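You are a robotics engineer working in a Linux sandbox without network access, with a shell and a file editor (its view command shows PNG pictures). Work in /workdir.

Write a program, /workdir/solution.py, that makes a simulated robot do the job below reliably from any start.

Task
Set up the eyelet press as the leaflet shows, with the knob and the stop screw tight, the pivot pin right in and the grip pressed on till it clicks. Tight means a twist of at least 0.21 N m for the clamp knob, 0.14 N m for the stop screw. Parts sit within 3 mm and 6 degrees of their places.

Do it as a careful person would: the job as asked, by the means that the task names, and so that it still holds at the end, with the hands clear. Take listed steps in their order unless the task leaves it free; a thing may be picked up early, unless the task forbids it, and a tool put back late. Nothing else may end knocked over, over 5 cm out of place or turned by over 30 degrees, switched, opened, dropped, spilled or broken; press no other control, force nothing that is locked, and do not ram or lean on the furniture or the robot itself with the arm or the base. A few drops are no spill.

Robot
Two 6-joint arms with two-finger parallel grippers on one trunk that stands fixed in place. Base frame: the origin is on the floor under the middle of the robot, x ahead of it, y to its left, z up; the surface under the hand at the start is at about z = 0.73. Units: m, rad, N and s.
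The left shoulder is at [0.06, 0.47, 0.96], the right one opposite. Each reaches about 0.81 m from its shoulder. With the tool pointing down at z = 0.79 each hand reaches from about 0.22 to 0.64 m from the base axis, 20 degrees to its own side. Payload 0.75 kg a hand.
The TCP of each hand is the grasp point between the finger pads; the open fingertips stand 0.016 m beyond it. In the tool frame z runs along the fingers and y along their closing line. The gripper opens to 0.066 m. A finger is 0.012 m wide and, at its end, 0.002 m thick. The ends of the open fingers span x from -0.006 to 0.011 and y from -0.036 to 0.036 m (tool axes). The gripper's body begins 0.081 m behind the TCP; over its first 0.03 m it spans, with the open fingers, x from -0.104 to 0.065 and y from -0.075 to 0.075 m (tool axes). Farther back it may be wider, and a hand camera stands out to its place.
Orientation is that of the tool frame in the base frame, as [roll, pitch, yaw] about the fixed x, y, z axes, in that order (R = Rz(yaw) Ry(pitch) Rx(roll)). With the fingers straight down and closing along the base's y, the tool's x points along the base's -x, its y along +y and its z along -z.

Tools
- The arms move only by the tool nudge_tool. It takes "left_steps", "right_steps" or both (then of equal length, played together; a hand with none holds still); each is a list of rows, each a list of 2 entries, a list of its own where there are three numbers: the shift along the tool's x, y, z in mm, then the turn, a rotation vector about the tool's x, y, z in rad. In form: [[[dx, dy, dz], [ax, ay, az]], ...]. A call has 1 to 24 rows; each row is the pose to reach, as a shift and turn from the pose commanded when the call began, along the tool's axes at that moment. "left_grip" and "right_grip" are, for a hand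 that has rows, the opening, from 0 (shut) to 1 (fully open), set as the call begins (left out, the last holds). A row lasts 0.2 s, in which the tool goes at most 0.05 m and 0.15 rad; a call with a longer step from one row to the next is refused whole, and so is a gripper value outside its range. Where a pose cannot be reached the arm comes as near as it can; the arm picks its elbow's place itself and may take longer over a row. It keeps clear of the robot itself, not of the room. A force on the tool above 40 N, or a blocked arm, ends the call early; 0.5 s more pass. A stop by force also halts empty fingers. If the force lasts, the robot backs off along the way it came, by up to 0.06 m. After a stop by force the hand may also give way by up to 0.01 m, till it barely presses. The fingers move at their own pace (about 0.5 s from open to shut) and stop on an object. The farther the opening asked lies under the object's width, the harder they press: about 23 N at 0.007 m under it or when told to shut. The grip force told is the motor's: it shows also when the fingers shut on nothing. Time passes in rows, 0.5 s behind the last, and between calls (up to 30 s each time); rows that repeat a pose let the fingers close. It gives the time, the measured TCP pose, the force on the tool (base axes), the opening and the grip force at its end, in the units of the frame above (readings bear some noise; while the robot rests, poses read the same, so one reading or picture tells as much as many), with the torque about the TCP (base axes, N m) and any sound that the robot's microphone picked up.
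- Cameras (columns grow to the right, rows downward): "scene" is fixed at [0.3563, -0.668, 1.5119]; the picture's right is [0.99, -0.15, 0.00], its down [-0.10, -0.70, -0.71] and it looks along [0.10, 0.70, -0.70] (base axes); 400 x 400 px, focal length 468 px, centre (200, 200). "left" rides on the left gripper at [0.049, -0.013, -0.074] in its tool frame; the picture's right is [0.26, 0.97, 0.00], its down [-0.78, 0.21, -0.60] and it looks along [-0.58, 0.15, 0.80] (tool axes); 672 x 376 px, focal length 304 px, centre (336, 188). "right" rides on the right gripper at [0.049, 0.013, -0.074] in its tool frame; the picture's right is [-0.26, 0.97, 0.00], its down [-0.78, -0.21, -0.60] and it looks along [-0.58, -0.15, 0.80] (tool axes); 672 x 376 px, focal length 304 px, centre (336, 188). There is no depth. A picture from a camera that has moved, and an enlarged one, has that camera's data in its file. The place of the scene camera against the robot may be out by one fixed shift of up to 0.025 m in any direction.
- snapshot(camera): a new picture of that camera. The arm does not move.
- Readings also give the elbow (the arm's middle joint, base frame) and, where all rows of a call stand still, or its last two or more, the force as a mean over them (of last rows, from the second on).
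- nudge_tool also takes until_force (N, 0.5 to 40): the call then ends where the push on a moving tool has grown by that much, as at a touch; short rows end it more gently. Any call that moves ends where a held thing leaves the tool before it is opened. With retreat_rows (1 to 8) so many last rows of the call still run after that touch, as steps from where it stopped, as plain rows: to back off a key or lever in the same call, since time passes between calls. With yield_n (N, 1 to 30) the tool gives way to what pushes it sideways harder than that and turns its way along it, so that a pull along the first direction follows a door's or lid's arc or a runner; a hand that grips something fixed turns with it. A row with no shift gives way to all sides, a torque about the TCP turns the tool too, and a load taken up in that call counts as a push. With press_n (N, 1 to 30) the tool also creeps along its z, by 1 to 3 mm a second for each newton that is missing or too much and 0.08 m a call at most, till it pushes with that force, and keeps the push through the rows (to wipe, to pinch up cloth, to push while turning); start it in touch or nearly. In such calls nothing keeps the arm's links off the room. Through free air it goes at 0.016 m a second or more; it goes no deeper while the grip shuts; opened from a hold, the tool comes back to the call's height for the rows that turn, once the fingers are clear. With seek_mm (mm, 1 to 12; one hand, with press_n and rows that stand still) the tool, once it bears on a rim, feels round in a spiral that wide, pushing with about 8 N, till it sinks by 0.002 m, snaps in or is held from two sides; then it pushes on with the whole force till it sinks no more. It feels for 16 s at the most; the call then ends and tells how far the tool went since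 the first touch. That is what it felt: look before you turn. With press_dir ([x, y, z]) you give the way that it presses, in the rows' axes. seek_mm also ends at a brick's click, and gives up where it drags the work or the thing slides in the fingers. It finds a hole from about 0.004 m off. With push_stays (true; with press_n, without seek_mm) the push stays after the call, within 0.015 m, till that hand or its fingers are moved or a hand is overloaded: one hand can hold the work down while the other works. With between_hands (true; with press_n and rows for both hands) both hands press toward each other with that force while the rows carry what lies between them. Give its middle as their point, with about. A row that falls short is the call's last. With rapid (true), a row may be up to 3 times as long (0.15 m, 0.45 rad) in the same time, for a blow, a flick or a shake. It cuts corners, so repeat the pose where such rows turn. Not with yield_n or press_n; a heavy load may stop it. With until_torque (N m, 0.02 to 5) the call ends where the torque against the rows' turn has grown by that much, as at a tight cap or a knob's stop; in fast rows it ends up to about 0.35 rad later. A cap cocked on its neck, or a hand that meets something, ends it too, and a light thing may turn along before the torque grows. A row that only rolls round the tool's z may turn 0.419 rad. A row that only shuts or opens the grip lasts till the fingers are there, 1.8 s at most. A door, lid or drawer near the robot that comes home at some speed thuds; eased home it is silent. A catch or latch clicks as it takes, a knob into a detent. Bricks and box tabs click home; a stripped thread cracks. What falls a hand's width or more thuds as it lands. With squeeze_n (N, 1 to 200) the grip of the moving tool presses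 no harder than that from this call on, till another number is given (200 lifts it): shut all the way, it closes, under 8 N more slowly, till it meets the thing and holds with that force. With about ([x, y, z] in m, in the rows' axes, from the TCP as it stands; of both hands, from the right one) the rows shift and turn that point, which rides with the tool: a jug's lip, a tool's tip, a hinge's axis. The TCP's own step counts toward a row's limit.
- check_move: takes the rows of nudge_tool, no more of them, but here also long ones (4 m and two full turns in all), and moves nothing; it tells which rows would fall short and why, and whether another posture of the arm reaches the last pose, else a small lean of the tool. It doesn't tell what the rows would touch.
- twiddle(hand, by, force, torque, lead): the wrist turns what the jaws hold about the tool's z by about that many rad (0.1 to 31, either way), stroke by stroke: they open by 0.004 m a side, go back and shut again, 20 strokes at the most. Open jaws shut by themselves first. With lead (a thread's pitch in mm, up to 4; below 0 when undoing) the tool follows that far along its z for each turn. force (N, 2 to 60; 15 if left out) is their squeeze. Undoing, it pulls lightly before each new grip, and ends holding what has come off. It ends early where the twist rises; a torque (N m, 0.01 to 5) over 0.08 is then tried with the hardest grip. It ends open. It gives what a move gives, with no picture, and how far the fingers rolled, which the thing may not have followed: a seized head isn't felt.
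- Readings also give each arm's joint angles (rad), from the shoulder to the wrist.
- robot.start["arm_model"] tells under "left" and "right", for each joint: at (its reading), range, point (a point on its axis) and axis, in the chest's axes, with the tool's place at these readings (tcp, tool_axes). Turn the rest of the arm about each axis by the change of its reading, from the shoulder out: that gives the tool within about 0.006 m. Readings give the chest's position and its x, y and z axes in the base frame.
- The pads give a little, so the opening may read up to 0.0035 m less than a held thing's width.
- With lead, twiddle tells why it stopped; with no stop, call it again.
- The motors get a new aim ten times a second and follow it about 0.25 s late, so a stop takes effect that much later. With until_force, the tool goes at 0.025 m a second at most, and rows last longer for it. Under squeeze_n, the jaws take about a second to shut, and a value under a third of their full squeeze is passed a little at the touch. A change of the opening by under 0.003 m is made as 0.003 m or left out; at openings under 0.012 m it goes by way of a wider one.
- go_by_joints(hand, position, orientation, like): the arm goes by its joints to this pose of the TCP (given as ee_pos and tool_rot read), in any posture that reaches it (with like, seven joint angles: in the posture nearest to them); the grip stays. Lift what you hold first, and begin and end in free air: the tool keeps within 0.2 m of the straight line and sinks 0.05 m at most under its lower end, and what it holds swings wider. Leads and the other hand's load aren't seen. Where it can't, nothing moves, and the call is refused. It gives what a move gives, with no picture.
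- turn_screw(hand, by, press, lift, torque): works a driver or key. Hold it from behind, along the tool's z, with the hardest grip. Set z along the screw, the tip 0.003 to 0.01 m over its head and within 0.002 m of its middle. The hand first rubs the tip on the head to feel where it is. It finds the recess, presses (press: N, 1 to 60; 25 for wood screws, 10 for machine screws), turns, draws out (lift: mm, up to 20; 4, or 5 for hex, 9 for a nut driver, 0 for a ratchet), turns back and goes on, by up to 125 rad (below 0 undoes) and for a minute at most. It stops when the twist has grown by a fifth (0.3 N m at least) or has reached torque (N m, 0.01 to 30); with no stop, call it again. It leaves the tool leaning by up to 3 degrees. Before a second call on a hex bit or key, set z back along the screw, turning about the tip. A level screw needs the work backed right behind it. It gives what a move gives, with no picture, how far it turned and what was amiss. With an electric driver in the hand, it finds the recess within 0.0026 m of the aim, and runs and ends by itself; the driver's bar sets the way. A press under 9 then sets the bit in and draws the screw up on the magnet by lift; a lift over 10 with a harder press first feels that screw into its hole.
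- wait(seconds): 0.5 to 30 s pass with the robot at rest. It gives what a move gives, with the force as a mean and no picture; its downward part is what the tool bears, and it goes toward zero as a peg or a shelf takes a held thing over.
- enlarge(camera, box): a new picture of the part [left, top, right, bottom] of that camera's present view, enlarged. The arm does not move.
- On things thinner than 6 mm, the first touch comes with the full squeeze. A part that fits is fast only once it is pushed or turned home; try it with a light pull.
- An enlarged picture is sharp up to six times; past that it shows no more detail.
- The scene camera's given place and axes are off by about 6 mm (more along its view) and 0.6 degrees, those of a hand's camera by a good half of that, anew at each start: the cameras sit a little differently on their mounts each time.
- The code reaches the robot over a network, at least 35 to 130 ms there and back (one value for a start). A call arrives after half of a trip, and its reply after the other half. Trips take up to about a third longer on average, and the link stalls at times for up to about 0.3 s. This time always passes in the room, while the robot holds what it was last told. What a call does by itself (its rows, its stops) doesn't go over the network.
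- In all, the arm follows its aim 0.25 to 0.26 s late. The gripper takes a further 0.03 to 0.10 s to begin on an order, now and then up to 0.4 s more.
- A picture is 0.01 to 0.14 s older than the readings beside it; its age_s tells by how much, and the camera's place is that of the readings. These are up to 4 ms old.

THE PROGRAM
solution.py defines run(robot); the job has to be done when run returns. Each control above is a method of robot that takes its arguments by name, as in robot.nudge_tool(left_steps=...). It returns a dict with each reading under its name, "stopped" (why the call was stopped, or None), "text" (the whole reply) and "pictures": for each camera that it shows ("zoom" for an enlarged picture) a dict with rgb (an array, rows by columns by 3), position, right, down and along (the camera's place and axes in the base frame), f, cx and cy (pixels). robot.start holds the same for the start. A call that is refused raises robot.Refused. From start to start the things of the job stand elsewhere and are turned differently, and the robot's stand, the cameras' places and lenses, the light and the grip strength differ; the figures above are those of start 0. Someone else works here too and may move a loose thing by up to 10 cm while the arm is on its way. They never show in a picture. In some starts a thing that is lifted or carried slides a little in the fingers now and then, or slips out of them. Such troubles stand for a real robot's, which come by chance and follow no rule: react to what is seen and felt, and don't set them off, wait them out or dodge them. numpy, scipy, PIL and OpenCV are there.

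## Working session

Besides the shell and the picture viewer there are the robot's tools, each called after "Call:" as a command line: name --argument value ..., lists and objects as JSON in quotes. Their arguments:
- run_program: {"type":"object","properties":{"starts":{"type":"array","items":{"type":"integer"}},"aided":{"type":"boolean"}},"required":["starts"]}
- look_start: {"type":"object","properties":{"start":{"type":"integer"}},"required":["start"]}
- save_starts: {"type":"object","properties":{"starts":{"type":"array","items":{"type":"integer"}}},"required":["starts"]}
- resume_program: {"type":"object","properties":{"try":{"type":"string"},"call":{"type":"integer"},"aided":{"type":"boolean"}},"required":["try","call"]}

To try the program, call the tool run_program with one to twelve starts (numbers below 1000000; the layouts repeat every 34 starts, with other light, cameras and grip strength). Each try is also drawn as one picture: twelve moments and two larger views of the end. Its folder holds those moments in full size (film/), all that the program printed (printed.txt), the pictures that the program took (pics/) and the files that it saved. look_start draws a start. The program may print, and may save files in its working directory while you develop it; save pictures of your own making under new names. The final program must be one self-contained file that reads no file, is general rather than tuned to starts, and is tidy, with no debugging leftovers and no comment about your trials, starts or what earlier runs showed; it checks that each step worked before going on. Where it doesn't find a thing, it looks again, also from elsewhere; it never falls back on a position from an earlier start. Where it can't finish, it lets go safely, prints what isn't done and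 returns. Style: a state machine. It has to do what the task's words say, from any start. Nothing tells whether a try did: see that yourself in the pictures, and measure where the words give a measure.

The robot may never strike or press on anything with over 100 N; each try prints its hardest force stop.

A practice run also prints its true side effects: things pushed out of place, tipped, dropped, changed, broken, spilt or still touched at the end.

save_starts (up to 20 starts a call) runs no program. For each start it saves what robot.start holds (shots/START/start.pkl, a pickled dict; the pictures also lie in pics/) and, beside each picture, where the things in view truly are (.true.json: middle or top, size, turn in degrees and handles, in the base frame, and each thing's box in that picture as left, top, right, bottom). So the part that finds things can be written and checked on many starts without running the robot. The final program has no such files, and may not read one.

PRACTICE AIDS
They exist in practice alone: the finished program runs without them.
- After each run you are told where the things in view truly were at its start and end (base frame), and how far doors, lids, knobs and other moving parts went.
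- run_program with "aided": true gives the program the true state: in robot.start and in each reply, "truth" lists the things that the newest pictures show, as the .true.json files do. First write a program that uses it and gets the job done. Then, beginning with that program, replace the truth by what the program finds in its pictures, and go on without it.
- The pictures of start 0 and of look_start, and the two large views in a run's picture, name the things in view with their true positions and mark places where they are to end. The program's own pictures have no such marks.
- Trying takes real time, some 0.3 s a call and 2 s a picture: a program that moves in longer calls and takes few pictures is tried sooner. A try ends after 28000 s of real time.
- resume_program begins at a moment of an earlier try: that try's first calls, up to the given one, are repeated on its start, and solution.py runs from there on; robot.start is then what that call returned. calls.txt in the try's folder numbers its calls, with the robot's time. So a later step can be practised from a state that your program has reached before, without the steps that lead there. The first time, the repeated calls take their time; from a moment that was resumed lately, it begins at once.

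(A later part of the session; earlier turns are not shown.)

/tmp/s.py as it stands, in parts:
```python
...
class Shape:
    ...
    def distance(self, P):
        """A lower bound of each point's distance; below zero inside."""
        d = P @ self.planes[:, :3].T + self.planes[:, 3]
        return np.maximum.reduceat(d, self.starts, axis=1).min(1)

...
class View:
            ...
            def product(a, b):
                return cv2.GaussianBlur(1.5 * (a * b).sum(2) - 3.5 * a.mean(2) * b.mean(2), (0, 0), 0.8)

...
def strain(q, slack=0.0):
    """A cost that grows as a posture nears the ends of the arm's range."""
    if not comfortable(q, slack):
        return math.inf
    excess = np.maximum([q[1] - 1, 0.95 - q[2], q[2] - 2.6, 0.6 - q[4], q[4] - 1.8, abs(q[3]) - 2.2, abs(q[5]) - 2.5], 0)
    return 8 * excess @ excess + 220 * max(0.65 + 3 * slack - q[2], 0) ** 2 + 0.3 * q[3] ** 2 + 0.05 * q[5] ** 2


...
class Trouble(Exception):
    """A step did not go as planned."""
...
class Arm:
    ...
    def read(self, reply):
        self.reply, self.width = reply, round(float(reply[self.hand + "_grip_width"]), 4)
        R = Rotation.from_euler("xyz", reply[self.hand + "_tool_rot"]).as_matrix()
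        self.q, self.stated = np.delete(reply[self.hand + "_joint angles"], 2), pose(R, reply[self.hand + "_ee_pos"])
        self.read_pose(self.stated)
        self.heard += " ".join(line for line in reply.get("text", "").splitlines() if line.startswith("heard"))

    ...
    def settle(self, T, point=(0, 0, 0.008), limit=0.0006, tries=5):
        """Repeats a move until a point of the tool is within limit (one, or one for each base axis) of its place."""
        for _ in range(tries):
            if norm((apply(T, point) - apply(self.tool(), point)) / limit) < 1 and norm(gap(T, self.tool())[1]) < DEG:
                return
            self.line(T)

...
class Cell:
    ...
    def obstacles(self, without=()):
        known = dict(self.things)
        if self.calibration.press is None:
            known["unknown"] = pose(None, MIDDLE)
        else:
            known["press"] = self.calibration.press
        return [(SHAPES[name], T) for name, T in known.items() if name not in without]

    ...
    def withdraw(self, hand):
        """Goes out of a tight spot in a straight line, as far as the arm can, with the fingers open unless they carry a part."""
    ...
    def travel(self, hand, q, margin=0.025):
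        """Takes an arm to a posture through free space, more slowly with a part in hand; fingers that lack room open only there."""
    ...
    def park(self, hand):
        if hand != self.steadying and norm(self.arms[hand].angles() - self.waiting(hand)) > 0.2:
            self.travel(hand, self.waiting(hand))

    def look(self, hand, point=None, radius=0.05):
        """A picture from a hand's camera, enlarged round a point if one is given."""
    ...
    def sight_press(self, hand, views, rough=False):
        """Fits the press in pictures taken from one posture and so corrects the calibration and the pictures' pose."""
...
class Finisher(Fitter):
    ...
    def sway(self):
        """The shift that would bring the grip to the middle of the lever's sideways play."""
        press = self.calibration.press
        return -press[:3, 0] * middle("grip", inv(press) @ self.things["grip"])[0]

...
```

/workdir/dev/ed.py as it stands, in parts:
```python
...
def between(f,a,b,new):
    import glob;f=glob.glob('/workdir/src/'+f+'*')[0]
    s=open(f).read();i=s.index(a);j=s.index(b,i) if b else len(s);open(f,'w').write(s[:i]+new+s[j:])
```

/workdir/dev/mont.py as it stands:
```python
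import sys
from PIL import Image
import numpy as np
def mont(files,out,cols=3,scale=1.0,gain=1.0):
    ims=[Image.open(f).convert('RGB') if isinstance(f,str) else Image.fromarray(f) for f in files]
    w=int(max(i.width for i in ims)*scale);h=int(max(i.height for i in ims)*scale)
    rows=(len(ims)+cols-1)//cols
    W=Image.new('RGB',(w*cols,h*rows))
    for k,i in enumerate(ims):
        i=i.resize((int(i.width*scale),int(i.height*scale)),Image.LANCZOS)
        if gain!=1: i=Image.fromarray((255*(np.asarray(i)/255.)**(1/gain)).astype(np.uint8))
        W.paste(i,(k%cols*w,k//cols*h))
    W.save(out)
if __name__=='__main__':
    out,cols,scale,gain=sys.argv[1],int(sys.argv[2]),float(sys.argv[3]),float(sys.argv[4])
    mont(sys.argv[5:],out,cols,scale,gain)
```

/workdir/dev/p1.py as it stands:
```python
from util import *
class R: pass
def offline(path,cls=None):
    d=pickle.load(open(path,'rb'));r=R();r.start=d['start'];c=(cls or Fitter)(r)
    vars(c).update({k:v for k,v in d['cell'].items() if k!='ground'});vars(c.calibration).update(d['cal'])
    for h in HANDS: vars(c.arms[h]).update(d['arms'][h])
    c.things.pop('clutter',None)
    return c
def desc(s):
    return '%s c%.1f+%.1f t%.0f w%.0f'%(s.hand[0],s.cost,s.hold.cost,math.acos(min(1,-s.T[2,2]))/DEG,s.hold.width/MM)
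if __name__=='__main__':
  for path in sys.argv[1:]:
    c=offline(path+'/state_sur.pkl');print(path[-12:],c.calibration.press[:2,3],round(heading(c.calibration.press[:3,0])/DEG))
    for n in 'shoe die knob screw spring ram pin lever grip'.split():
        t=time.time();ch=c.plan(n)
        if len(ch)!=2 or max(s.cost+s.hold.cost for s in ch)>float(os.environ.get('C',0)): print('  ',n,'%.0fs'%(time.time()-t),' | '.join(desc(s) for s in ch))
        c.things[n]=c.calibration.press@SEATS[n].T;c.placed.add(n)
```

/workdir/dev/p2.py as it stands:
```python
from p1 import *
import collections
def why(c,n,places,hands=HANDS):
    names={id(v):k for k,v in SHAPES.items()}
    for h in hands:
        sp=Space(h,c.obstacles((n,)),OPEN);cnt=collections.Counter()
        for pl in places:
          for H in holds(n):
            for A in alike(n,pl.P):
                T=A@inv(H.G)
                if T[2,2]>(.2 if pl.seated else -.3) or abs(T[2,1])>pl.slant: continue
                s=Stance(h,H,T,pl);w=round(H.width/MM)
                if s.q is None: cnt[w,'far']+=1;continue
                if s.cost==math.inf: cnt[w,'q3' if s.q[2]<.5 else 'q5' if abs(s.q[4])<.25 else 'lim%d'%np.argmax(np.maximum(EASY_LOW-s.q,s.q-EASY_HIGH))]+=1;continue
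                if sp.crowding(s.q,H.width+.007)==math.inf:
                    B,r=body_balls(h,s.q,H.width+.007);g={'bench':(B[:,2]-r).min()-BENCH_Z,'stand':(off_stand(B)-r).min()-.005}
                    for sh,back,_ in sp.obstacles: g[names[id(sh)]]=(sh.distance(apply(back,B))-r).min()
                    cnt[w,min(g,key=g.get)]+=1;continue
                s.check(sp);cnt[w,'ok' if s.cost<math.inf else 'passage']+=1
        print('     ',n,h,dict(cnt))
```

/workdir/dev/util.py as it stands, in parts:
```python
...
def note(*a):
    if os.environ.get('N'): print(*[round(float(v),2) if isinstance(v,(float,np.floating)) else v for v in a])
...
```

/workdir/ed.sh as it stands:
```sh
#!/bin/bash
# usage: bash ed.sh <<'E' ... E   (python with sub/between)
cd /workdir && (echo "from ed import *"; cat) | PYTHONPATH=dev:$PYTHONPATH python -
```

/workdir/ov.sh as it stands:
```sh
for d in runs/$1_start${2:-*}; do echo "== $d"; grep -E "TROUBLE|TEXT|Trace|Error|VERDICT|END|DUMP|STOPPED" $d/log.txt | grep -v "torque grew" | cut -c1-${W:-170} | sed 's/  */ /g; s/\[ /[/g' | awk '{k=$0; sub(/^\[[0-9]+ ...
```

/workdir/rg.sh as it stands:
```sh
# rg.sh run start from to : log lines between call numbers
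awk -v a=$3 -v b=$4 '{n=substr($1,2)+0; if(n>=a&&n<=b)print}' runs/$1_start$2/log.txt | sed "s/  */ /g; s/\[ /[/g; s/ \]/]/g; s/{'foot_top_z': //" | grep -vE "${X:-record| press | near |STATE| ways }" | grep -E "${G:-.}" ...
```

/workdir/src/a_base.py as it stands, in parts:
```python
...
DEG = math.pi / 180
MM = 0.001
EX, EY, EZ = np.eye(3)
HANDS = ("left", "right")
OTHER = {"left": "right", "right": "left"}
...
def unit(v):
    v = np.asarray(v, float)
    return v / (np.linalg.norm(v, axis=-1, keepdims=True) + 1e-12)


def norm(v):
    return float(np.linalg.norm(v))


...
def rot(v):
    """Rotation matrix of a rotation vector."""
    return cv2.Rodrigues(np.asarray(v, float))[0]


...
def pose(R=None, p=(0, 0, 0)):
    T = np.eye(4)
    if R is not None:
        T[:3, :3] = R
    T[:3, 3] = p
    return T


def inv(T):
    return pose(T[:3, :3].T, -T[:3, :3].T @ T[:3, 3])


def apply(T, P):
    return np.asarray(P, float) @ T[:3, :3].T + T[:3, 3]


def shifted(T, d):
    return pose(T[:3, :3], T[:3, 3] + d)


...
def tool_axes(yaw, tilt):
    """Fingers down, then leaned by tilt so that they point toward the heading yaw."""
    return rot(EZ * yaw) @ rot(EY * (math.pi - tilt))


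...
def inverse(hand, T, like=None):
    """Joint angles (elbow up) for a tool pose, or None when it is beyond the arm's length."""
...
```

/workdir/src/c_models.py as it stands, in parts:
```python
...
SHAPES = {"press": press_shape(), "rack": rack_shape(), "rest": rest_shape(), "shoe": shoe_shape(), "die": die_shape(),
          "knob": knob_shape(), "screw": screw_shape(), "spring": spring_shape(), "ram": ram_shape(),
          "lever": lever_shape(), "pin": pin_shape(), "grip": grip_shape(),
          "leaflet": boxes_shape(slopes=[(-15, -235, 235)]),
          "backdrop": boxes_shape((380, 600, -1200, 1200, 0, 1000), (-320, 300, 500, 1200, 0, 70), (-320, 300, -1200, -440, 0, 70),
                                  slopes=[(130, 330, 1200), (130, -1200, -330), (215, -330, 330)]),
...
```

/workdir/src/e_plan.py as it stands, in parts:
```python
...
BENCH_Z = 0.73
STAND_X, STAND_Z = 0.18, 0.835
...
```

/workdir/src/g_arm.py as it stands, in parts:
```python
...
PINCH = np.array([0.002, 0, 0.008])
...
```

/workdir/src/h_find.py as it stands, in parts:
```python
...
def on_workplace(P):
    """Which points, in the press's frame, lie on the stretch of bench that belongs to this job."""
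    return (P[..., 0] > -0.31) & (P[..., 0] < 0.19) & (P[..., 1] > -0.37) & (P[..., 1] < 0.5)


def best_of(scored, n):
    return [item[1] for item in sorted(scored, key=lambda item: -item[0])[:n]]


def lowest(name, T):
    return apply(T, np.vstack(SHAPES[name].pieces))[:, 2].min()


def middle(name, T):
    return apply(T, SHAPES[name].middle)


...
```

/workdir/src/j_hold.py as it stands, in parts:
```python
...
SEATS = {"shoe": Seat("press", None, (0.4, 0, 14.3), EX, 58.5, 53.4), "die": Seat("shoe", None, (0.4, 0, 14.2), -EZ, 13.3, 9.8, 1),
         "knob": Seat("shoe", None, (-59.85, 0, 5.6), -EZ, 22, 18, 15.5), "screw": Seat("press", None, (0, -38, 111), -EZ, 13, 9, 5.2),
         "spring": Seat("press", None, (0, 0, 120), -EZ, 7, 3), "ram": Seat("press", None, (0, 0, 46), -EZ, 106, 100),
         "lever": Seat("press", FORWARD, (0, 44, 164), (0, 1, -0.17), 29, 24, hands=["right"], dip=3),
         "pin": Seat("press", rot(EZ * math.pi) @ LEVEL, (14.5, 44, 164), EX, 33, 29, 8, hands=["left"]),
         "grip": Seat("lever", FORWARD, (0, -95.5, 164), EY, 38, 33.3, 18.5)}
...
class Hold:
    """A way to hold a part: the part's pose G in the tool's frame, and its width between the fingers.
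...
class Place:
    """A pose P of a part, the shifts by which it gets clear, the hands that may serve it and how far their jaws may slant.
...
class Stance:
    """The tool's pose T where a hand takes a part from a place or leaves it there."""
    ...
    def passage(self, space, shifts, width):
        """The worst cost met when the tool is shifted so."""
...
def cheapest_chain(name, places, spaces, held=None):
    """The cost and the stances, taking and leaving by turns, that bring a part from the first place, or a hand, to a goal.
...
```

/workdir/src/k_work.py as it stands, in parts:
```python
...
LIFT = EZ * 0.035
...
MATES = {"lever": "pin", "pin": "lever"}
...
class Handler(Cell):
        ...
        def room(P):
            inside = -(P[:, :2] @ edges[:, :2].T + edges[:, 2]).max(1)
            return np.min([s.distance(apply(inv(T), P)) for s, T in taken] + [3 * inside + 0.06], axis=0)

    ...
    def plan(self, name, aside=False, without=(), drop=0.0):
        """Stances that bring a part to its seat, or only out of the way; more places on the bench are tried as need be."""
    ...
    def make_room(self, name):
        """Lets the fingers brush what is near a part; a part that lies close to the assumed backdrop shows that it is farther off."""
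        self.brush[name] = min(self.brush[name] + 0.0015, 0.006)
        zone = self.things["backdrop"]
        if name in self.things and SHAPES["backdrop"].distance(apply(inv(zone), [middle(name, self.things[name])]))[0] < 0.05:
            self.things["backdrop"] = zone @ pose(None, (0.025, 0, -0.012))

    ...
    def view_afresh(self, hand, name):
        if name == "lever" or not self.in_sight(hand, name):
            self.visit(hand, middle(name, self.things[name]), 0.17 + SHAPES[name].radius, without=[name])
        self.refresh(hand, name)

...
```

```bash
cd /workdir && cat >> src/j_hold.py <<'E'


def best_grasp(name, P, exits, spaces):
    """The cost and the stance of the easiest way to grip a part that is at P, or none."""
    cost, chain = cheapest_chain(name, [Place(P, exits, slant=0.75, goal=goal) for goal in (False, True)], spaces)
    return cost, next(iter(chain), None)


def best_rake(name, P, shift, spaces):
    """The easiest stance from which shut fingertips can push a part that lies at P along the bench by a shift."""
    shape, options = SHAPES[name], []
    line = np.r_[middle(name, P)[:2], lowest(name, P) + 0.0055] - np.outer(np.arange(0, 0.12, 0.002), unit(shift))
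    behind = line[np.flatnonzero(shape.distance(apply(inv(P), line)) < RAKE_RUN_UP)[-1]]
    place, hold = Place(P, [shift + unit(shift) * RAKE_RUN_UP]), Hold(None, 0)
    for hand, space in spaces.items():
        whole = copy.copy(space)
        whole.obstacles = space.obstacles + [(shape, inv(P), middle(name, P))]
        for yaw, tilt, roll in itertools.product(range(0, 360, 30), range(10, 71, 15), range(0, 360, 45)):
            R = tool_axes(yaw * DEG, tilt * DEG) @ rot(EZ * roll * DEG)
            stance = Stance(hand, hold, pose(R, behind - R @ FINGERTIP), place)
            if stance.cost < min([20] + [-score for score, _ in options]):
                stance.cost += stance.passage(whole, np.outer((0, 0.015, 0.035), EZ), 0) + 100 * norm(behind - line[0])
                stance.cost += stance.passage(space, np.outer((0.3, 0.6, 1), place.exits[0]), 0)
                options += [(-stance.cost, stance)] * bool(stance.cost < math.inf)
    return next(iter(best_of(options, 1)), None)
E
bash ed.sh <<'E'
sub('j_','''DEPTHS = {"shoe": (13,), "lever": (7, 11.5, 13.5)}
''','''DEPTHS = {"shoe": (13,), "lever": (7, 11.5, 13.5)}
FINGERTIP, RAKE_RUN_UP = np.array([2, 0, 16.5]) * MM, 0.014
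''')
sub('k_','''    def seize(self, name, stance):''','''    def approach(self, hand, T, out, opening):
        """Clears the other hand away and brings this one, so far open, to where a straight line leads in to the pose T."""
        self.park(OTHER[hand])
        self.withdraw(hand)
        self.arms[hand].opening = opening
        self.travel(hand, inverse(hand, shifted(T, out)))
        self.way_out[hand] = (T, out, opening)

    def rake(self, name):
        """Pushes a part along the bench with shut fingertips if only so it can be gripped; tells whether it did."""
        P, spaces, others, options = self.things[name], self.spaces(name), self.obstacles([name]), []
        if lowest(name, P) > BENCH_Z + 0.005 or best_grasp(name, P, [LIFT], spaces)[1]:
            return False
        for length, angle in itertools.product((0.04, 0.08), range(0, 360, 30)):
            shift = rot(EZ * angle * DEG) @ EX * length
            swept = np.vstack([apply(P, SHAPES[name].P[::20]) + shift * share for share in (0.25, 0.5, 0.75, 1)])
            end = apply(inv(self.calibration.press), middle(name, P) + shift)
            if on_workplace(end) and end[0] > -0.22 and min(s.distance(apply(inv(T), swept)).min() for s, T in others) > 0.002:
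                cost = best_grasp(name, shifted(P, shift), [LIFT], spaces)[0]
                if cost < math.inf and (stance := best_rake(name, P, shift, spaces)):
                    options.append((-cost / 2 - stance.cost - 40 * length, stance))
        for stance in best_of(options, 1):
            hand, arm, stroke = stance.hand, self.arms[stance.hand], stance.place.exits[0]
            note("rake", hand, stance.cost, stroke / MM, stance.T[:3, 2], stance.T[:3, 1])
            self.approach(hand, stance.T, LIFT, 0)
            arm.settle(stance.T, FINGERTIP, (0.002, 0.002, 0.001))
            arm.line(shifted(stance.T, stroke), shifted(stance.T, stroke - unit(stroke) * RAKE_RUN_UP), free=False, pace=0.002)
            self.things[name] = shifted(P, stroke - unit(stroke) * RAKE_RUN_UP / 2)
            self.certainty.pop(name, None)
            self.withdraw(hand)
            self.view_afresh(hand, name)
        return bool(options)

    def seize(self, name, stance):''')
sub('m_','''        self.park(OTHER[hand])
        self.withdraw(hand)
        arm.opening = sweep[0].opening = sweep[0].hold.width + 0.012
        self.travel(hand, inverse(hand, shifted(T, -T[:3, 2] * 0.04)))
        self.sight_press(hand, [self.look(hand)])
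        self.way_out[hand] = (T, -T[:3, 2] * 0.04, arm.opening)
''','''        sweep[0].opening = sweep[0].hold.width + 0.012
        self.approach(hand, T, -T[:3, 2] * 0.04, sweep[0].opening)
        self.sight_press(hand, [self.look(hand)])
''')
sub('m_','''        self.park(OTHER[hand])
        self.withdraw(hand)
        arm.opening = 0
        self.travel(hand, inverse(hand, shifted(stance.T, out)))
        self.way_out[hand] = (stance.T, out, 0)
''','''        self.approach(hand, stance.T, out, 0)
''')
between('m_','        P = shifted(self.things["grip"], self.sway())','        arm.settle(T, PINCH, (0.0007, 0.002, 0.001))','''        stance = best_grasp("grip", shifted(self.things["grip"], self.sway()), [], self.spaces("grip"))[1]
        if stance is None:
            raise Trouble("there is no way to straighten the lever")
        hand, arm, T = stance.hand, self.arms[stance.hand], stance.T
        self.approach(hand, T, stance.back * 0.05, 0.05)
        self.sight_press(hand, [self.look(hand)])
''')
sub('j_','Place(P, exits, slant=0.75, goal=goal)','Place(P, exits, slant=0.78, goal=goal)')
sub('n_','''        if not chain and self.brush["die"] > 0.002 and "knob" in self.placed - self.secured and self.repeats["knob"] < 2:
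            return self.clearing
        if not chain:
            self.unwanted, self.booked = set(SEATS), {}
            self.make_room(self.moving)
            if self.moving in MATES:
                self.plan(self.moving)
            raise Trouble("there is no way to handle the " + self.moving)
''','''        if not chain:
            return self.making_room
''')
sub('n_','''before its seat; a mate that finds no way books its stance first."""''','''before its seat."""''')
sub('n_','''    def clearing(self):''','''    def making_room(self):
        """Eases the way for a part that cannot be handled, by gentle means first; a mate then books its stance before the other."""
        name = self.moving
        if self.brush["die"] > 0.002 and "knob" in self.placed - self.secured and self.repeats["knob"] < 2:
            return self.clearing
        if self.brush[name] > 0.002 and not self.held and self.rake(name):
            self.troubles[self.part] += 2
            return self.choosing
        self.unwanted, self.booked = set(SEATS), {}
        self.make_room(name)
        if name in MATES:
            self.plan(name)
        raise Trouble("there is no way to handle the " + name)

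    def clearing(self):''')
E
cd dev; cat > p9.py <<'E'
from p2 import *
c=offline(sys.argv[1]+'/state_end.pkl');n=sys.argv[2];c.brush[n]=.003
def ap(*a): raise SystemExit('approach after %.0f s'%(time.time()-t))
c.approach=ap;t=time.time();print(c.rake(n),time.time()-t)
E
N=1 python p9.py ../runs/055_start171 shoe; N=1 python p9.py ../runs/054_start142 screw
```

```text
False 2.3528964519500732
False 1.0685908794403076
```

```bash
cd /workdir/dev && cat > p10.py <<'E'
from p2 import *
c=self=offline(sys.argv[1]+'/state_end.pkl');name=sys.argv[2];c.brush[name]=.003
P, spaces, others, options = self.things[name], self.spaces(name), self.obstacles([name]), []
print(lowest(name,P),best_grasp(name, P, [LIFT], spaces)[0])
for length, angle in itertools.product((0.04, 0.08), range(0, 360, 30)):
    shift = rot(EZ * angle * DEG) @ EX * length
    swept = np.vstack([apply(P, SHAPES[name].P[::20]) + shift * share for share in (0.25, 0.5, 0.75, 1)])
    end = apply(inv(self.calibration.press), middle(name, P) + shift)
    g=min(s.distance(apply(inv(T), swept)).min() for s, T in others)
    if on_workplace(end) and end[0] > -0.22 and g > 0.002:
        s=best_rake(name, P, shift, spaces)
        print(length,angle,'%.1f'%best_grasp(name, shifted(P, shift), [LIFT], spaces)[0],s and (s.hand,round(s.cost,1)),end='; ')
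E
python p10.py ../runs/055_start171 shoe; echo; python p10.py ../runs/054_start142 screw
```

```text
0.7299964802771656 inf
0.04 0 inf None; 0.04 30 inf None; 0.04 60 inf None; 0.04 90 inf ('left', np.float64(9.2)); 0.04 300 inf None; 0.04 330 inf None; 0.08 0 12.7 None; 0.08 30 13.3 None; 0.08 300 inf None; 0.08 330 11.9 None; 
0.7300517363843432 inf
0.04 0 inf None; 0.04 30 inf None; 0.04 60 inf None; 0.04 90 inf None; 0.04 120 inf None; 0.04 240 inf None; 0.04 270 inf None; 0.04 300 inf None; 0.04 330 inf None; 0.08 60 inf None; 0.08 90 25.0 None; 0.08 270 22.2 None; 0.08 300 inf None; 
```

```bash
cd /workdir && bash ed.sh <<'E'
sub('e_','''    """Distance of an arm's balls from the robot's stand and, but for the upper arm's, from the feet of the arms."""''','''    """Distance of an arm's balls from the stand, whose plate juts over the bench, and, but for the upper arm's, from the arms' feet."""''')
sub('e_','''    return np.minimum(np.maximum(P[:, 0] - STAND_X, P[:, 2] - STAND_Z), feet)''','''    beneath = np.minimum(P[:, 0] - STAND_X + 0.035, STAND_Z - 0.065 - P[:, 2])
    return np.minimum(np.max([P[:, 0] - STAND_X, P[:, 2] - STAND_Z, beneath], axis=0), feet)''')
sub('j_','''        for yaw, tilt, roll in itertools.product(range(0, 360, 30), range(10, 71, 15), range(0, 360, 45)):''','''        for yaw, tilt, roll in itertools.product(range(0, 360, 15), range(10, 71, 10), range(0, 360, 30)):''')
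E
cd dev; time python p10.py ../runs/055_start171 shoe; echo; time python p10.py ../runs/054_start142 screw
```

```text
0.7299964802771656 inf
0.04 0 inf None; 0.04 30 inf None; 0.04 60 inf None; 0.04 90 inf ('left', np.float64(9.0)); 0.04 300 inf None; 0.04 330 inf None; 0.08 0 12.7 None; 0.08 30 13.3 None; 0.08 300 inf None; 0.08 330 11.9 None; 
0.7300517363843432 inf
0.04 0 inf None; 0.04 30 inf None; 0.04 60 inf None; 0.04 90 inf None; 0.04 120 inf None; 0.04 240 inf None; 0.04 270 inf None; 0.04 300 inf None; 0.04 330 inf None; 0.08 60 inf None; 0.08 90 25.0 None; 0.08 270 22.2 None; 0.08 300 inf None; 
real	0m14.173s
user	0m14.026s
sys	0m0.055s

real	0m5.291s
user	0m5.115s
sys	0m0.093s
```

```bash
cd /workdir && bash ed.sh <<'E'
sub('j_','np.outer((0, 0.015, 0.035), EZ), 0)','np.outer((0, 0.015, 0.035), -R[:, 2]), 0)')
sub('k_','self.approach(hand, stance.T, LIFT, 0)','self.approach(hand, stance.T, out, 0)')
sub('k_','''hand, arm, stroke = stance.hand, self.arms[stance.hand], stance.place.exits[0]''','''hand, arm, stroke, out = stance.hand, self.arms[stance.hand], stance.place.exits[0], -stance.T[:3, 2] * 0.035
            end = shifted(stance.T, stroke - unit(stroke) * RAKE_RUN_UP)''')
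sub('k_','''            arm.line(shifted(stance.T, stroke), shifted(stance.T, stroke - unit(stroke) * RAKE_RUN_UP), free=False, pace=0.002)
''','''            arm.line(shifted(stance.T, stroke), end, free=False, pace=0.002)
            self.way_out[hand] = (end, out, 0)
''')
E
cd dev; python p10.py ../runs/055_start171 shoe; echo; cat > p11.py <<'E'
from p2 import *
c=self=offline('../runs/054_start142/state_end.pkl');name='screw';c.brush[name]=.003
P, spaces= self.things[name], self.spaces(name);shape=SHAPES[name];rng=np.random.default_rng(0)
for ang in (90,270):
  shift=rot(EZ*ang*DEG)@EX*.08
  line = np.r_[middle(name, P)[:2], lowest(name, P) + 0.0055] - np.outer(np.arange(0, 0.12, 0.002), unit(shift))
  behind = line[np.flatnonzero(shape.distance(apply(inv(P), line)) < RAKE_RUN_UP)[-1]]
  for h in HANDS:
    out=[]
    for i in range(15000):
        R=tool_axes(rng.uniform(0,6.3),rng.uniform(0,1.4))@rot(EZ*rng.uniform(0,6.3));q=inverse(h,pose(R,behind-R@FINGERTIP))
        if q is not None and q[1]<1.3: out.append((round(spaces[h].room(q,0)/MM,1),round(math.acos(-R[2,2])/DEG),np.round(q,2),round(strain(q),1)))
    out.sort(key=lambda o:-o[0]);print(ang,h,behind,len(out),out[:1],[o for o in out if o[3]<99][:2])
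E
python p11.py | sed 's/np.float64//g; s/array//g'
```

```text
0.7299964802771656 inf
0.04 0 inf ('left', np.float64(11.4)); 0.04 30 inf ('left', np.float64(10.8)); 0.04 60 inf ('left', np.float64(10.1)); 0.04 90 inf ('left', np.float64(9.0)); 0.04 300 inf ('left', np.float64(17.3)); 0.04 330 inf ('left', np.float64(13.1)); 0.08 0 12.7 ('left', np.float64(11.6)); 0.08 30 13.3 ('left', np.float64(11.5)); 0.08 300 inf ('left', np.float64(17.5)); 0.08 330 11.9 None; 
90 left [ 0.62 -0.06  0.74] 0 [] []
90 right [ 0.62 -0.06  0.74] 2097 [((4.3), 44, ([0.48, 1.25, 0.69, 0.8 , 0.79, 0.35]), inf)] [((4.1), 33, ([0.58, 1.19, 0.72, 0.27, 0.7 , 1.3 ]), (0.8)), ((3.9), 33, ([0.58, 1.18, 0.75, 0.27, 0.67, 1.33]), (0.7))]
270 left [ 0.62 -0.01  0.74] 794 [((3.2), 52, ([0.61, 1.27, 0.72, 0.88, 0.45, 0.36]), inf)] []
270 right [ 0.62 -0.01  0.74] 1123 [((-2.9), 44, ([0.59, 1.29, 0.61, 0.59, 0.63, 1.38]), inf)] [((-15.6), 55, ([0.61, 1.19, 0.94, 1.31, 0.28, 0.24]), (1.6)), ((-18.9), 58, ([0.62, 1.18, 1.  , 1.73, 0.23, 0.14]), (2.2))]
```

```bash
cd /workdir; for s in 149 178 187; do G="centre|MOVED (die|shoe|knob)|TROUBLE|releasing knob|releasing die|seated (die|shoe)" X=zzz W=100 bash rg.sh 055 $s 100 420 | awk '/centre/{l=$0;next} /releasing knob/{print l} {print}' | head -24; echo; done
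```

```text
[130] seated shoe 0.81 607 [0.15 -0.22 -0.59] [0.06 0.08 -0.] 0.791
[160] STATE releasing die
[170] seated shoe 0.77 379 [-0.07 0.24 -0.13] [-0.31 0.1 0.] 0.751
[170] seated die 0.699 357 [-0.02 -0.25 0.83] [0.25 -0.39 0.] 0.85
[171] MOVED knob by [80.68 3.37 0.] tilt 90 90 since 170
[172] TROUBLE the knob is not where it was 
[175] seated shoe 0.781 531 [0.29 -0.06 -0.47] [-0.05 0.14 0.] 0.836
[236] centre 0.707 [-0.69 -0.7 0.] [-0.47 0.08 0.55]
[236] STATE releasing knob
[238] MOVED shoe by [-4.08 -0.62 0.] tilt 0 0 since 237
[238] MOVED die by [85.06 112.43 -15.] tilt 0 60 since 237
[238] MOVED knob by [-3.7 3.37 -4.] tilt 1 11 since 237
[239] MOVED die by [10.67 17.06 0.] tilt 60 60 since 238
[243] seated shoe 0.717 283 [-4.22 0.95 0.8] [-0.08 -0.04 0.] 0.813
[243] seated die 0.258 482 [0.14 0.4 2.7] [-0.47 1.58 -0.] 0.74
[249] seated shoe 0.822 256 [-5. -0.28 0.22] [0.17 -0.05 0.] 0.82
[249] seated die 0.228 417 [1.09 -1.23 -1.11] [-0.05 0.39 0.] 0.816
[255] seated shoe 0.728 341 [-4.68 0.5 0.04] [-0.26 0.05 0.] 0.9
[255] seated die 0.242 494 [0.74 0.98 4.34] [-1.04 0.25 -0.] 0.757
[255] TROUBLE the die is not in its seat 
[258] seated shoe 0.741 590 [-4.5 0.27 -0.16] [0. -0.03 0.] 0.815
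[264] seated shoe 0.808 578 [-4.24 0.35 -0.31] [0.12 -0.07 0.] 0.799
[270] seated shoe 0.781 473 [-4.4 -0. -0.34] [0.03 0.08 -0.] 0.686
[283] TROUBLE there is no way to handle the die 

[114] MOVED shoe by [-0.99 0.12 -2.] tilt 0 0 since 113
[119] seated shoe 0.849 600 [0.01 0.31 -0.69] [0.1 0.07 -0.] 0.818
[162] STATE releasing die
[171] seated shoe 0.865 386 [-0.11 -0.01 0.03] [0.16 0.06 -0.] 0.793
[171] seated die 0.814 406 [0.12 0.38 0.61] [-0.46 -0.05 0.] 0.793
[191] MOVED knob by [-2.73 2.35 0.] tilt 90 90 since 190
[224] centre 0.823 [-0.61 0.29 0.] [-0.1 0.01 1.28]
[224] STATE releasing knob
[226] MOVED die by [-1.48 -3.85 6.] tilt 0 23 since 225
[226] MOVED knob by [0.87 -1.11 -7.] tilt 1 0 since 225
[230] seated shoe 0.74 356 [-0.03 0.37 -0.12] [-0.23 0.11 0.] 0.857
[230] seated die 0.316 502 [-0.4 -0.13 8.03] [-0.11 -0.1 0.] 0.839
[236] seated shoe 0.848 261 [-0.65 -0.36 0.24] [0.18 0.04 -0.] 0.916
[236] seated die 0.418 437 [0.48 -0.72 0.27] [4.56 1.07 0.] 0.79
[242] seated shoe 0.769 348 [-0.12 0.47 -0.14] [-0.33 0.14 0.] 0.879
[242] seated die 0.271 469 [-0.23 -0.07 7.09] [-0.31 -0.16 0.] 0.863
[242] TROUBLE the die is not in its seat 
[245] seated shoe 0.695 554 [0.31 0.18 -0.49] [-0.06 0.06 0.] 0.756
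[247] TROUBLE there is no way to handle the die 
[250] seated shoe 0.798 327 [0.23 0.03 -0.07] [-0.04 0.04 0.] 0.541
[312] STATE releasing die
[320] seated shoe 0.794 347 [-0.57 -0.2 0.34] [0.24 0.08 -0.] 0.687
[320] seated die 0.796 400 [0.23 0.38 0.57] [-0.5 0.07 0.] 0.763
[323] seated shoe 0.827 501 [0.13 0.08 -0.27] [0.06 0.05 -0.] 0.815

[107] seated shoe 0.768 609 [0.25 -0.05 -0.39] [-0.05 0.15 0.] 0.842
[132] STATE releasing die
[140] seated shoe 0.763 455 [-0.43 0.63 -0.11] [-0.3 0.08 0.] 0.84
[140] seated die 0.704 442 [-0.14 -0.23 0.94] [0.39 -0.47 0.] 0.944
[163] centre 0.796 [-0.49 0. 0.] [-0.02 0.37 1.74]
[163] STATE releasing knob
[165] MOVED die by [101.33 15.65 -15.] tilt 0 91 since 164
[165] MOVED knob by [-0.41 -1.96 -9.] tilt 1 0 since 164
[166] MOVED die by [71.31 38.25 0.] tilt 91 90 since 165
[171] seated shoe 0.795 257 [-0.27 0.39 -0.1] [-0.16 -0.01 0.] 0.77
[171] seated die 0.231 308 [0.06 -0.03 -1.62] [2.17 0.68 -0.] 0.699
[177] seated shoe 0.826 317 [-0.68 -0.14 0.21] [0.18 0.08 -0.] 0.886
[177] seated die 0.188 417 [1.27 -0.87 -1.59] [0.76 1.89 0.01] 0.77
[183] seated shoe 0.807 279 [-0.46 0.3 -0.21] [-0.22 0.04 0.] 0.787
[183] seated die 0.161 486 [0.15 0.13 7.17] [-1.02 -0.79 0.] 0.566
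[183] TROUBLE the die is not in its seat 
[186] seated shoe 0.836 457 [-0.11 0.29 -0.36] [-0.05 0. 0.] 0.764
[221] MOVED die by [3.39 6.44 -4.] tilt 62 60 since 220
[288] STATE releasing die
[296] seated shoe 0.851 314 [-0.37 -0.51 0.09] [0.31 0.14 -0.] 0.862
[296] seated die 0.841 381 [0.32 0.12 0.64] [-0.31 -0.09 0.] 0.924
[299] seated shoe 0.785 503 [0.17 -0.32 -0.17] [0.13 0.02 -0.] 0.781
[402] seated shoe 0.789 504 [0.02 -0.1 -0.22] [0.15 0.07 -0.] 0.799
[405] seated shoe 0.844 302 [-0.21 -0.41 0.08] [0.18 0.08 -0.] 0.862
```

```bash
cd /workdir && cat > dev/drops.py <<'E'
import glob,re,sys,numpy as np
rows=[]
for d in sorted(glob.glob('runs/04[6-9]_start*')+glob.glob('runs/05*_start*')):
    try: L=open(d+'/log.txt').read().split('\n')
    except Exception: continue
    for i,l in enumerate(L):
        if 'STATE releasing knob' in l:
            c=[m for m in L[max(i-4,0):i] if 'centre' in m]
            if not c: continue
            v=[float(x) for x in re.findall(r'-?\d+\.\d*',c[-1].split('centre')[1])]
            n=int(l[1:].split(']')[0]);after=[m for m in L[i:i+25] if m and m[0]=='[' and int(m[1:].split(']')[0])<=n+8]
            die=any('MOVED die' in m for m in after);k=[m for m in after if 'MOVED knob' in m]
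            plan=[m for m in L[:i] if 'PLAN knob' in m][-1].split('knob')[1]
            f=[m for m in L[:i] if 'gripped knob' in m][-1].split()[-2:]
            rows.append((die,d[5:8]+'_'+d.split('start')[1],v[1:3],v[4:7],plan,f,re.sub(' +',' ',k[0].split('by')[1].split('since')[0]) if k else ''))
print(len(rows),sum(r[0] for r in rows))
for r in rows:
    if r[0]: print(*r[1:])
ok=np.array([r[2]+r[3] for r in rows if not r[0]]);print(ok.mean(0).round(2),ok.std(0).round(2))
import collections;print(collections.Counter((r[1][:3],r[0]) for r in rows))
E
python dev/drops.py; grep -n "def knob_shape" -A14 src/c_models.py | cut -c1-170; grep -n "def shoe_shape" -A10 src/c_models.py | cut -c1-170; sed -n 26,40p src/c_models.py | cut -c1-170
```

```text
84 7
050_68 [0.66, 0.3] [0.19, -0.29, 1.65]  l c3.6+0.0 t80 ['26.6', '32.5']  [ 0.73 -1.21 -7. ] tilt 0 0 
053_73 [-0.57, -0.02] [0.08, -0.2, -1.99]  r c0.3+0.0 t40 ['26.4', '33.2']  [ 0. 0. -5.] tilt 0 0 
054_140 [-0.68, -0.64] [-0.38, -0.01, -1.43]  l c0.5+0.0 t50 ['26.2', '29.3']  [-28.31 83.81 -23. ] tilt 0 90 
054_152 [-0.02, 0.49] [0.29, 0.13, 0.92]  l c1.6+0.0 t59 ['26.4', '26.8']  [-1.2 -1.89 -7. ] tilt 1 0 
055_149 [-0.69, -0.7] [-0.47, 0.08, 0.55]  l c1.2+0.0 t70 ['26.4', '31.1']  [-3.7 3.37 -4. ] tilt 1 11 
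055_178 [-0.61, 0.29] [-0.1, 0.01, 1.28]  l c0.5+0.0 t51 ['26.3', '32.6']  [ 0.87 -1.11 -7. ] tilt 1 0 
055_187 [-0.49, 0.0] [-0.02, 0.37, 1.74]  l c2.4+0.0 t60 ['26.4', '33.1']  [-0.41 -1.96 -9. ] tilt 1 0 
[ 0.02  0.12 -0.   -0.04 -0.01] [0.42 0.45 0.23 0.23 1.13]
Counter({('049', False): 12, ('051', False): 12, ('050', False): 10, ('054', False): 10, ('055', False): 10, ('047', False): 8, ('048', False): 8, ('053', False): 7, ('055', True): 3, ('054', True): 2, ('050', True): 1, ('053', True): 1})
112:def knob_shape():
113-    stem, boss, r, collar, chin, top = V(2.70), V(6.73), 14.0, V(17.91), V(26.00), 39.0
114-    s = turned_shape([(stem - 0.7, 0), (stem, 0.7), (stem, collar)], [(boss, collar), (boss, chin)])
115-    head = [(V(12.86), chin), (r, V(26.97)), (r, V(37.04)), (V(11.94), top)]
116-    s.lathe([(boss, chin)] + head + [(0, top)], n=64, flute=V(1.33) / r)
117-    s.rod([(radius - 0.4, z) for radius, z in head])
118-    return s.done()
119-
120-
121-def screw_shape():
122-    stem, boss, r, collar, chin, top = V(2.52), V(5.26), V(10.63), V(9.09), V(23.08), 33.0
123-    return turned_shape([(stem - 0.7, 0), (stem, 0.7), (stem, collar)], [(boss, collar), (boss, chin)],
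124-                        [(r, chin), (r, top)]).done()
125-
126-
177:def shoe_shape():
178-    """Origin under the die's hole; x is the way it slides in."""
179-    s = Shape(0.8)
180-    w, nose, cut, top = V(14.88), V(19.93), V(2.82), V(9.53)
181-    tail = nose - 106
182-    s.prism([(tail, -w), (nose - cut, -w), (nose, cut - w), (nose, w - cut), (nose - cut, w), (tail, w)], 0, top)
183-    s.hole(V(6.38), top)
184-    s.hole(V(3.63), top, at(V(-60.02), 0))
185-    return s.done()
186-
187-
    rail = [(inner, top), (outer, top), (outer, high), (V(16.50), high), (inner, V(18.49))]
    s.prism(rail, near, far, ALONG_X)
    s.prism([(-y, z) for y, z in rail[::-1]], near, far, ALONG_X)
    half, stop, rear, high = V(15.31), V(20.81), V(26.13), V(21.87)
    s.prism([(top, rear), (top, stop), (V(19.74), stop), (high, V(20.20)), (high, rear)], -half, half, ALONG_Y)
    deck, cw, neck, foot = V(120.05), V(14.97), V(12.58), V(46.94)
    spine = [(V(95.83), top), (V(90.01), V(79.75)), (V(81.91), V(106.04)), (V(60.47), deck)]
    throat = [(neck, deck), (neck, V(84.09)), (V(37.93), V(81.83)), (V(51.92), V(65.97)), (V(53.95), V(35.10)), (foot, top)]
    s.prism(spine + throat, -cw, cw, ALONG_X, solid=False)
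    for piece in (spine + throat[3:5], spine[2:] + throat[:3], spine[2:] + throat[2:4], spine[:2] + throat[4:]):
        s.slab(piece, -cw, cw, ALONG_X)
    guide, chin, ring, brim, seat = V(18.73), V(80.02), V(17.02), V(123.00), V(11.56)
    s.lathe([(ring, deck), (ring, brim), (V(12.47), brim), (seat, V(121.92)), (seat, deck), (8, deck)])
    s.bevel = V(0.1276)
    s.lathe([(0, chin), (guide, chin), (guide, deck), (ring, deck)])
```

```bash
cd /workdir && W=60 bash ov.sh 055 136 | head -6;  G="PLAN|step|TROUBLE|gripped|gauge|drift" W=80 bash rg.sh 055 136 130 175;  G="PLAN|gripped" W=120 bash rg.sh 055 136 175 400
```

```text
== runs/055_start136
[74] DUMP sur real 153 robot 75
[251] TROUBLE the die does not go in 
   (x2)
[781] TROUBLE the left arm cannot follow a line 
[1007] TEXT ['heard: snap']
[134] PLAN die l c0.5+0.5 t10 | l c0.3+0.5 t10 | r c1.5+2.0 t55 | r c6.9+2.0 t55
[143] gripped die 20.5 25
[145] PLAN die l c0.2+0.0 t10 | r c1.5+2.0 t55 | r c6.9+2.0 t55
[154] PLAN die r c1.7+2.0 t55 | r c6.9+2.0 t55
[164] gripped die 20.9 24.2
[166] PLAN die r c7.0+0.0 t56
[286] PLAN die r c0.2+2.1 t1 | r c7.9+2.1 t60
[294] gripped die 20.5 24
[296] PLAN die r c8.2+0.0 t60
[382] PLAN die r c0.5+3.6 t1 | r c8.3+3.6 t60
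[393] gripped die 20.5 23.8
[395] PLAN die r c4.2+0.0 t61
```

```bash
cd /workdir && n=$(grep -m1 "missed the screw" runs/055_start178/log.txt | sed 's/\[//; s/\].*//'); X="STATE| press |ways" W=130 bash rg.sh 055 178 $((n-14)) $((n+60)) | head -44
```

```text
[446] seated shoe 0.82 475 [0.19 0.21 -0.16] [0.09 0.06 -0.] 0.822
[446] seated knob 0.737 451 [0.02 0.22 0.1] [0.11 0.06 -0.] 0.947
[446] TRUE knob [-66.77 -1.48 24.23] yaw -161.0 tilt 0 
[449] seated shoe 0.871 289 [-0.4 -0.1 0.47] [0.19 0.01 -0.] 0.75
[449] seated die 0.796 417 [0.26 0.37 0.55] [-0.49 0.1 0.] 0.813
[449] TRUE die [-6.27 -1.11 25.21] yaw -99 tilt 0 
[449] PLAN screw l c2.3+9.3 t50 | l c1.9+9.3 t40 | l c1.7+1.6 t30 | l c0.6+1.6 t60
[455] record screw 0.652 [421.8 395.12 747.11] [-0. 0. -1.] -2.42
[457] record screw 0.67 [422.13 395.2 747.08] [-0. 0. -1.] -2.03
[459] at part [0.37 0.77 -0.56]
[460] MOVED screw by [-1.37 -2.85 1.] tilt 180 179 since 459
[460] gripped screw 20.4 32.7
[460] TROUBLE the fingers missed the screw 
[463] PLAN screw l c4.2+8.8 t60 | l c1.7+8.8 t30 | r c1.3+1.6 t30 | r c0.5+1.6 t60
[467] record screw 0.717 [422.21 392.75 747.14] [-0. -0. -1.] -2.15
[470] at part [0.4 0.55 0.5]
[471] gripped screw 20.5 33.4
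[471] TROUBLE the fingers missed the screw 
[474] PLAN screw l c2.1+10.8 t50 | l c1.9+10.8 t40 | l c1.7+1.6 t30 | l c0.6+1.6 t60
[477] record screw 0.668 [420.77 390.82 747.02] [-0. -0. -1.] -2.06
[479] record screw 0.705 [420.96 391.04 747.06] [-0. -0. -1.] -1.95
[481] at part [0.09 -0.08 0.17]
[482] gripped screw 20.4 33.2
[482] TROUBLE the fingers missed the screw 
[485] PLAN screw l c3.5+10.3 t60 | l c1.7+10.3 t30 | r c1.3+1.6 t30 | r c0.5+1.6 t60
[489] record screw 0.691 [421.95 391.47 747.16] [-0. 0. -1.] -2.18
[491] at part [-0.12 -0.79 -0.57]
[492] gripped screw 20.4 32.8
[492] TROUBLE the fingers missed the screw 
[495] PLAN screw l c2.0+12.3 t50 | l c1.9+12.3 t40 | l c1.7+1.6 t30 | l c0.6+1.6 t60
[499] record screw 0.66 [421.31 392.75 749.64] [0. 0. -1.] 0
[501] record screw 0.712 [421.12 393.01 749.58] [0. 0. -1.] 0
[503] at part [-0.42 -0.26 0.37]
[504] gripped screw 9.6 33.3
[506] inspect screw 0.77 261 [-0.54 0.35 1.72] [0.06 -1.67 -0.07] 9.6
[506] PLAN screw l c1.4+0.0 t42 | l c1.7+1.6 t30 | l c0.6+1.6 t60
[511] inspect screw 0.782 263 [0.01 0.03 0.08] [-0.02 0.55 0.02] 9.6
[517] record screw 0.661 [330.11 150.67 740.63] [0.49 0.87 -0.] -0.123
[517] PLAN screw l c1.7+1.6 t30 | l c0.6+1.6 t60
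[520] record screw 0.611 [328.67 148.25 740.83] [0.49 0.87 0.] -1.11
```

```bash
cd /workdir && G="step|gauge|drift|near|inspect" X=zzz W=90 bash rg.sh 055 136 166 205 | sed 's/^\[[0-9]*\] //' | head -42; ls runs/055_start136/dbg | awk -F_ '$1>=166 && $1<=190' | tr '\n' ' '
```

```text
inspect die 0.74 295 [-0.2 0.32 0.11] [-0.46 0.69 0.65] 20.9
inspect die 0.765 286 [0.14 0.12 -0.29] [0.2 0.22 -0.29] 20.5
inspect die 0.779 289 [-0.05 0.01 -0.03] [0.12 -0.38 -0.17] 20.5
near right shoe 0.896 186 [-1.08 -0.48 0.51] [1.08 0.19 0.34]
near right die 0.728 324 [-0.07 0.02 0.02] [1.04 0.17 0.29]
drift [-0.31 -0.57 0.29] off [-0.53 -1.13 0.]
step 5.3 0 10.2 [1.16 0.11 -0.]
step 5.3 4 9.62 [1.73 0.71 -0.]
inspect die 0.788 283 [-0.12 -0.05 0.25] [0.07 0.43 -0.11] 20.5
near right shoe 0.889 194 [-1.36 -0.46 0.58] [1.04 0.17 0.36]
near right die 0.74 319 [0.06 -0.02 0.] [1.05 0.18 0.29]
drift [-0.45 -0.55 0.28] off [3.24 1.04 0.]
near left shoe 0.576 119 [2.02 -0.43 0.9] [0.42 3.9 1.14]
near left die 0.785 233 [0.81 1.33 0.41] [0.35 2.42 0.64]
drift [1.34 -1.12 0.61] off [1.17 2.18 0.]
step 5.3 0 9.86 [0.9 1.88 0.]
step 5.3 4 9.43 [1.58 2.14 0.]
inspect die 0.791 293 [-0.24 0. -0.22] [-0. 0.87 -0.01] 20.5
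near right shoe 0.872 197 [-1.78 0.16 0.96] [1.04 0.17 0.35]
near right die 0.734 319 [0.02 0. 0.] [1.05 0.18 0.28]
drift [-0.47 -0.03 0.57] off [4.05 1.41 0.]
near left shoe 0.59 121 [2.23 -0.77 0.99] [0.41 3.63 1.07]
near left die 0.793 239 [1.23 1.25 0.27] [0.34 2.4 0.64]
drift [1.41 -0.68 1.04] off [2.11 2.22 0.]
step 5.3 0 9.47 [1.29 0.84 0.]
step 5.3 4 9.37 [1.79 1.24 0.]
inspect die 0.791 302 [-0.15 -0.18 0.87] [-0.02 2.06 0.02] 20.5
near right shoe 0.875 196 [-1.6 0.28 0.88] [1.05 0.17 0.34]
near right die 0.739 321 [0.19 -0.01 -0.03] [1.06 0.18 0.27]
drift [-0.45 0.11 0.53] off [4.14 0.39 0.]
near left shoe 0.594 121 [2.22 -0.66 1.06] [0.42 3.62 1.07]
near left die 0.672 240 [0.59 1.91 0.96] [0.34 2.43 0.65]
drift [2.27 -0.64 0.63] off [1.4 1.19 0.]
step 5.3 0 9.61 [0.14 0.33 0.]
step 5.3 4 9.09 [1.22 0.7 -0.]
inspect die 0.803 271 [0.08 0.24 -1.39] [0.22 1.34 -0.37] 20.5
near right shoe 0.877 218 [0.15 -0.24 0.35] [1.06 0.17 0.31]
near right die 0.766 274 [-0.08 0.01 0.01] [1.04 0.17 0.23]
drift [0.11 -0.22 0.36] off [3.18 1.48 0.]
0166_046_held_die.jpg 0174_047_held_die.jpg 0176_048_held_die.jpg 0176_049_near_shoe.jpg 0176_050_near_die.jpg 0180_051_held_die.jpg 0180_052_near_shoe.jpg 0180_053_near_die.jpg 0184_054_near_shoe.jpg 0184_055_near_die.jpg 
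```

```bash
cd /workdir && D=runs/055_start136/dbg; rm -f pics/m1.png; python dev/mont.py pics/m1.png 2 1 1 $D/0180_052* $D/0180_053* $D/0184_054* $D/0184_055*;  G="step 5.3 0|drift" X=zzz W=60 bash rg.sh 055 136 205 420 | sed 's/^\[[0-9]*\] //; s/ off.*//' | awk '/drift/{d=$0;next}{printf "%s %s %s %s; ", d,$4,$5,$6}' | sed 's/drift //g'
```

```text
[1.06 -0.61 0.85] 9.92 [1.22 0.89; [0.8 -0.48 0.97] 9.55 [0.7 1.98; [0.55 -0.57 1.11] 9.47 [0.83 1.05; [1.14 -0.36 1.03] 9.61 [1.04 2.12; [1.03 -0.64 1.05] 9.65 [1.63 0.11; [1.11 -0.41 1.03] 9.53 [1.41 1.3; [-0.25 0.04 0.11] 9.74 [1.88 0.48; [-0.53 0.23 0.54] 9.15 [0.19 0.27; [-0.18 -0.19 -0.11] 9.65 [-0.03 0.12; [-0.29 -0.25 -0.15] 9.8 [0.93 0.39; [-0.44 0.05 0.29] 9.48 [0.67 1.36; [-0.53 -0.38 0.19] 9.66 [1.57 0.47; [-0.6 0.05 0.19] 9.45 [0.77 0.87; [-0.42 -0.59 0.1] 9.67 [1.14 1.93; [-0.41 -0.6 0.07] 9.38 [0.93 -0.05; [-0.31 -0.52 0.09] 9.45 [1.32 0.66; [-0.56 -0.36 0.23] 8.61 [-0.46 0.03; 
```

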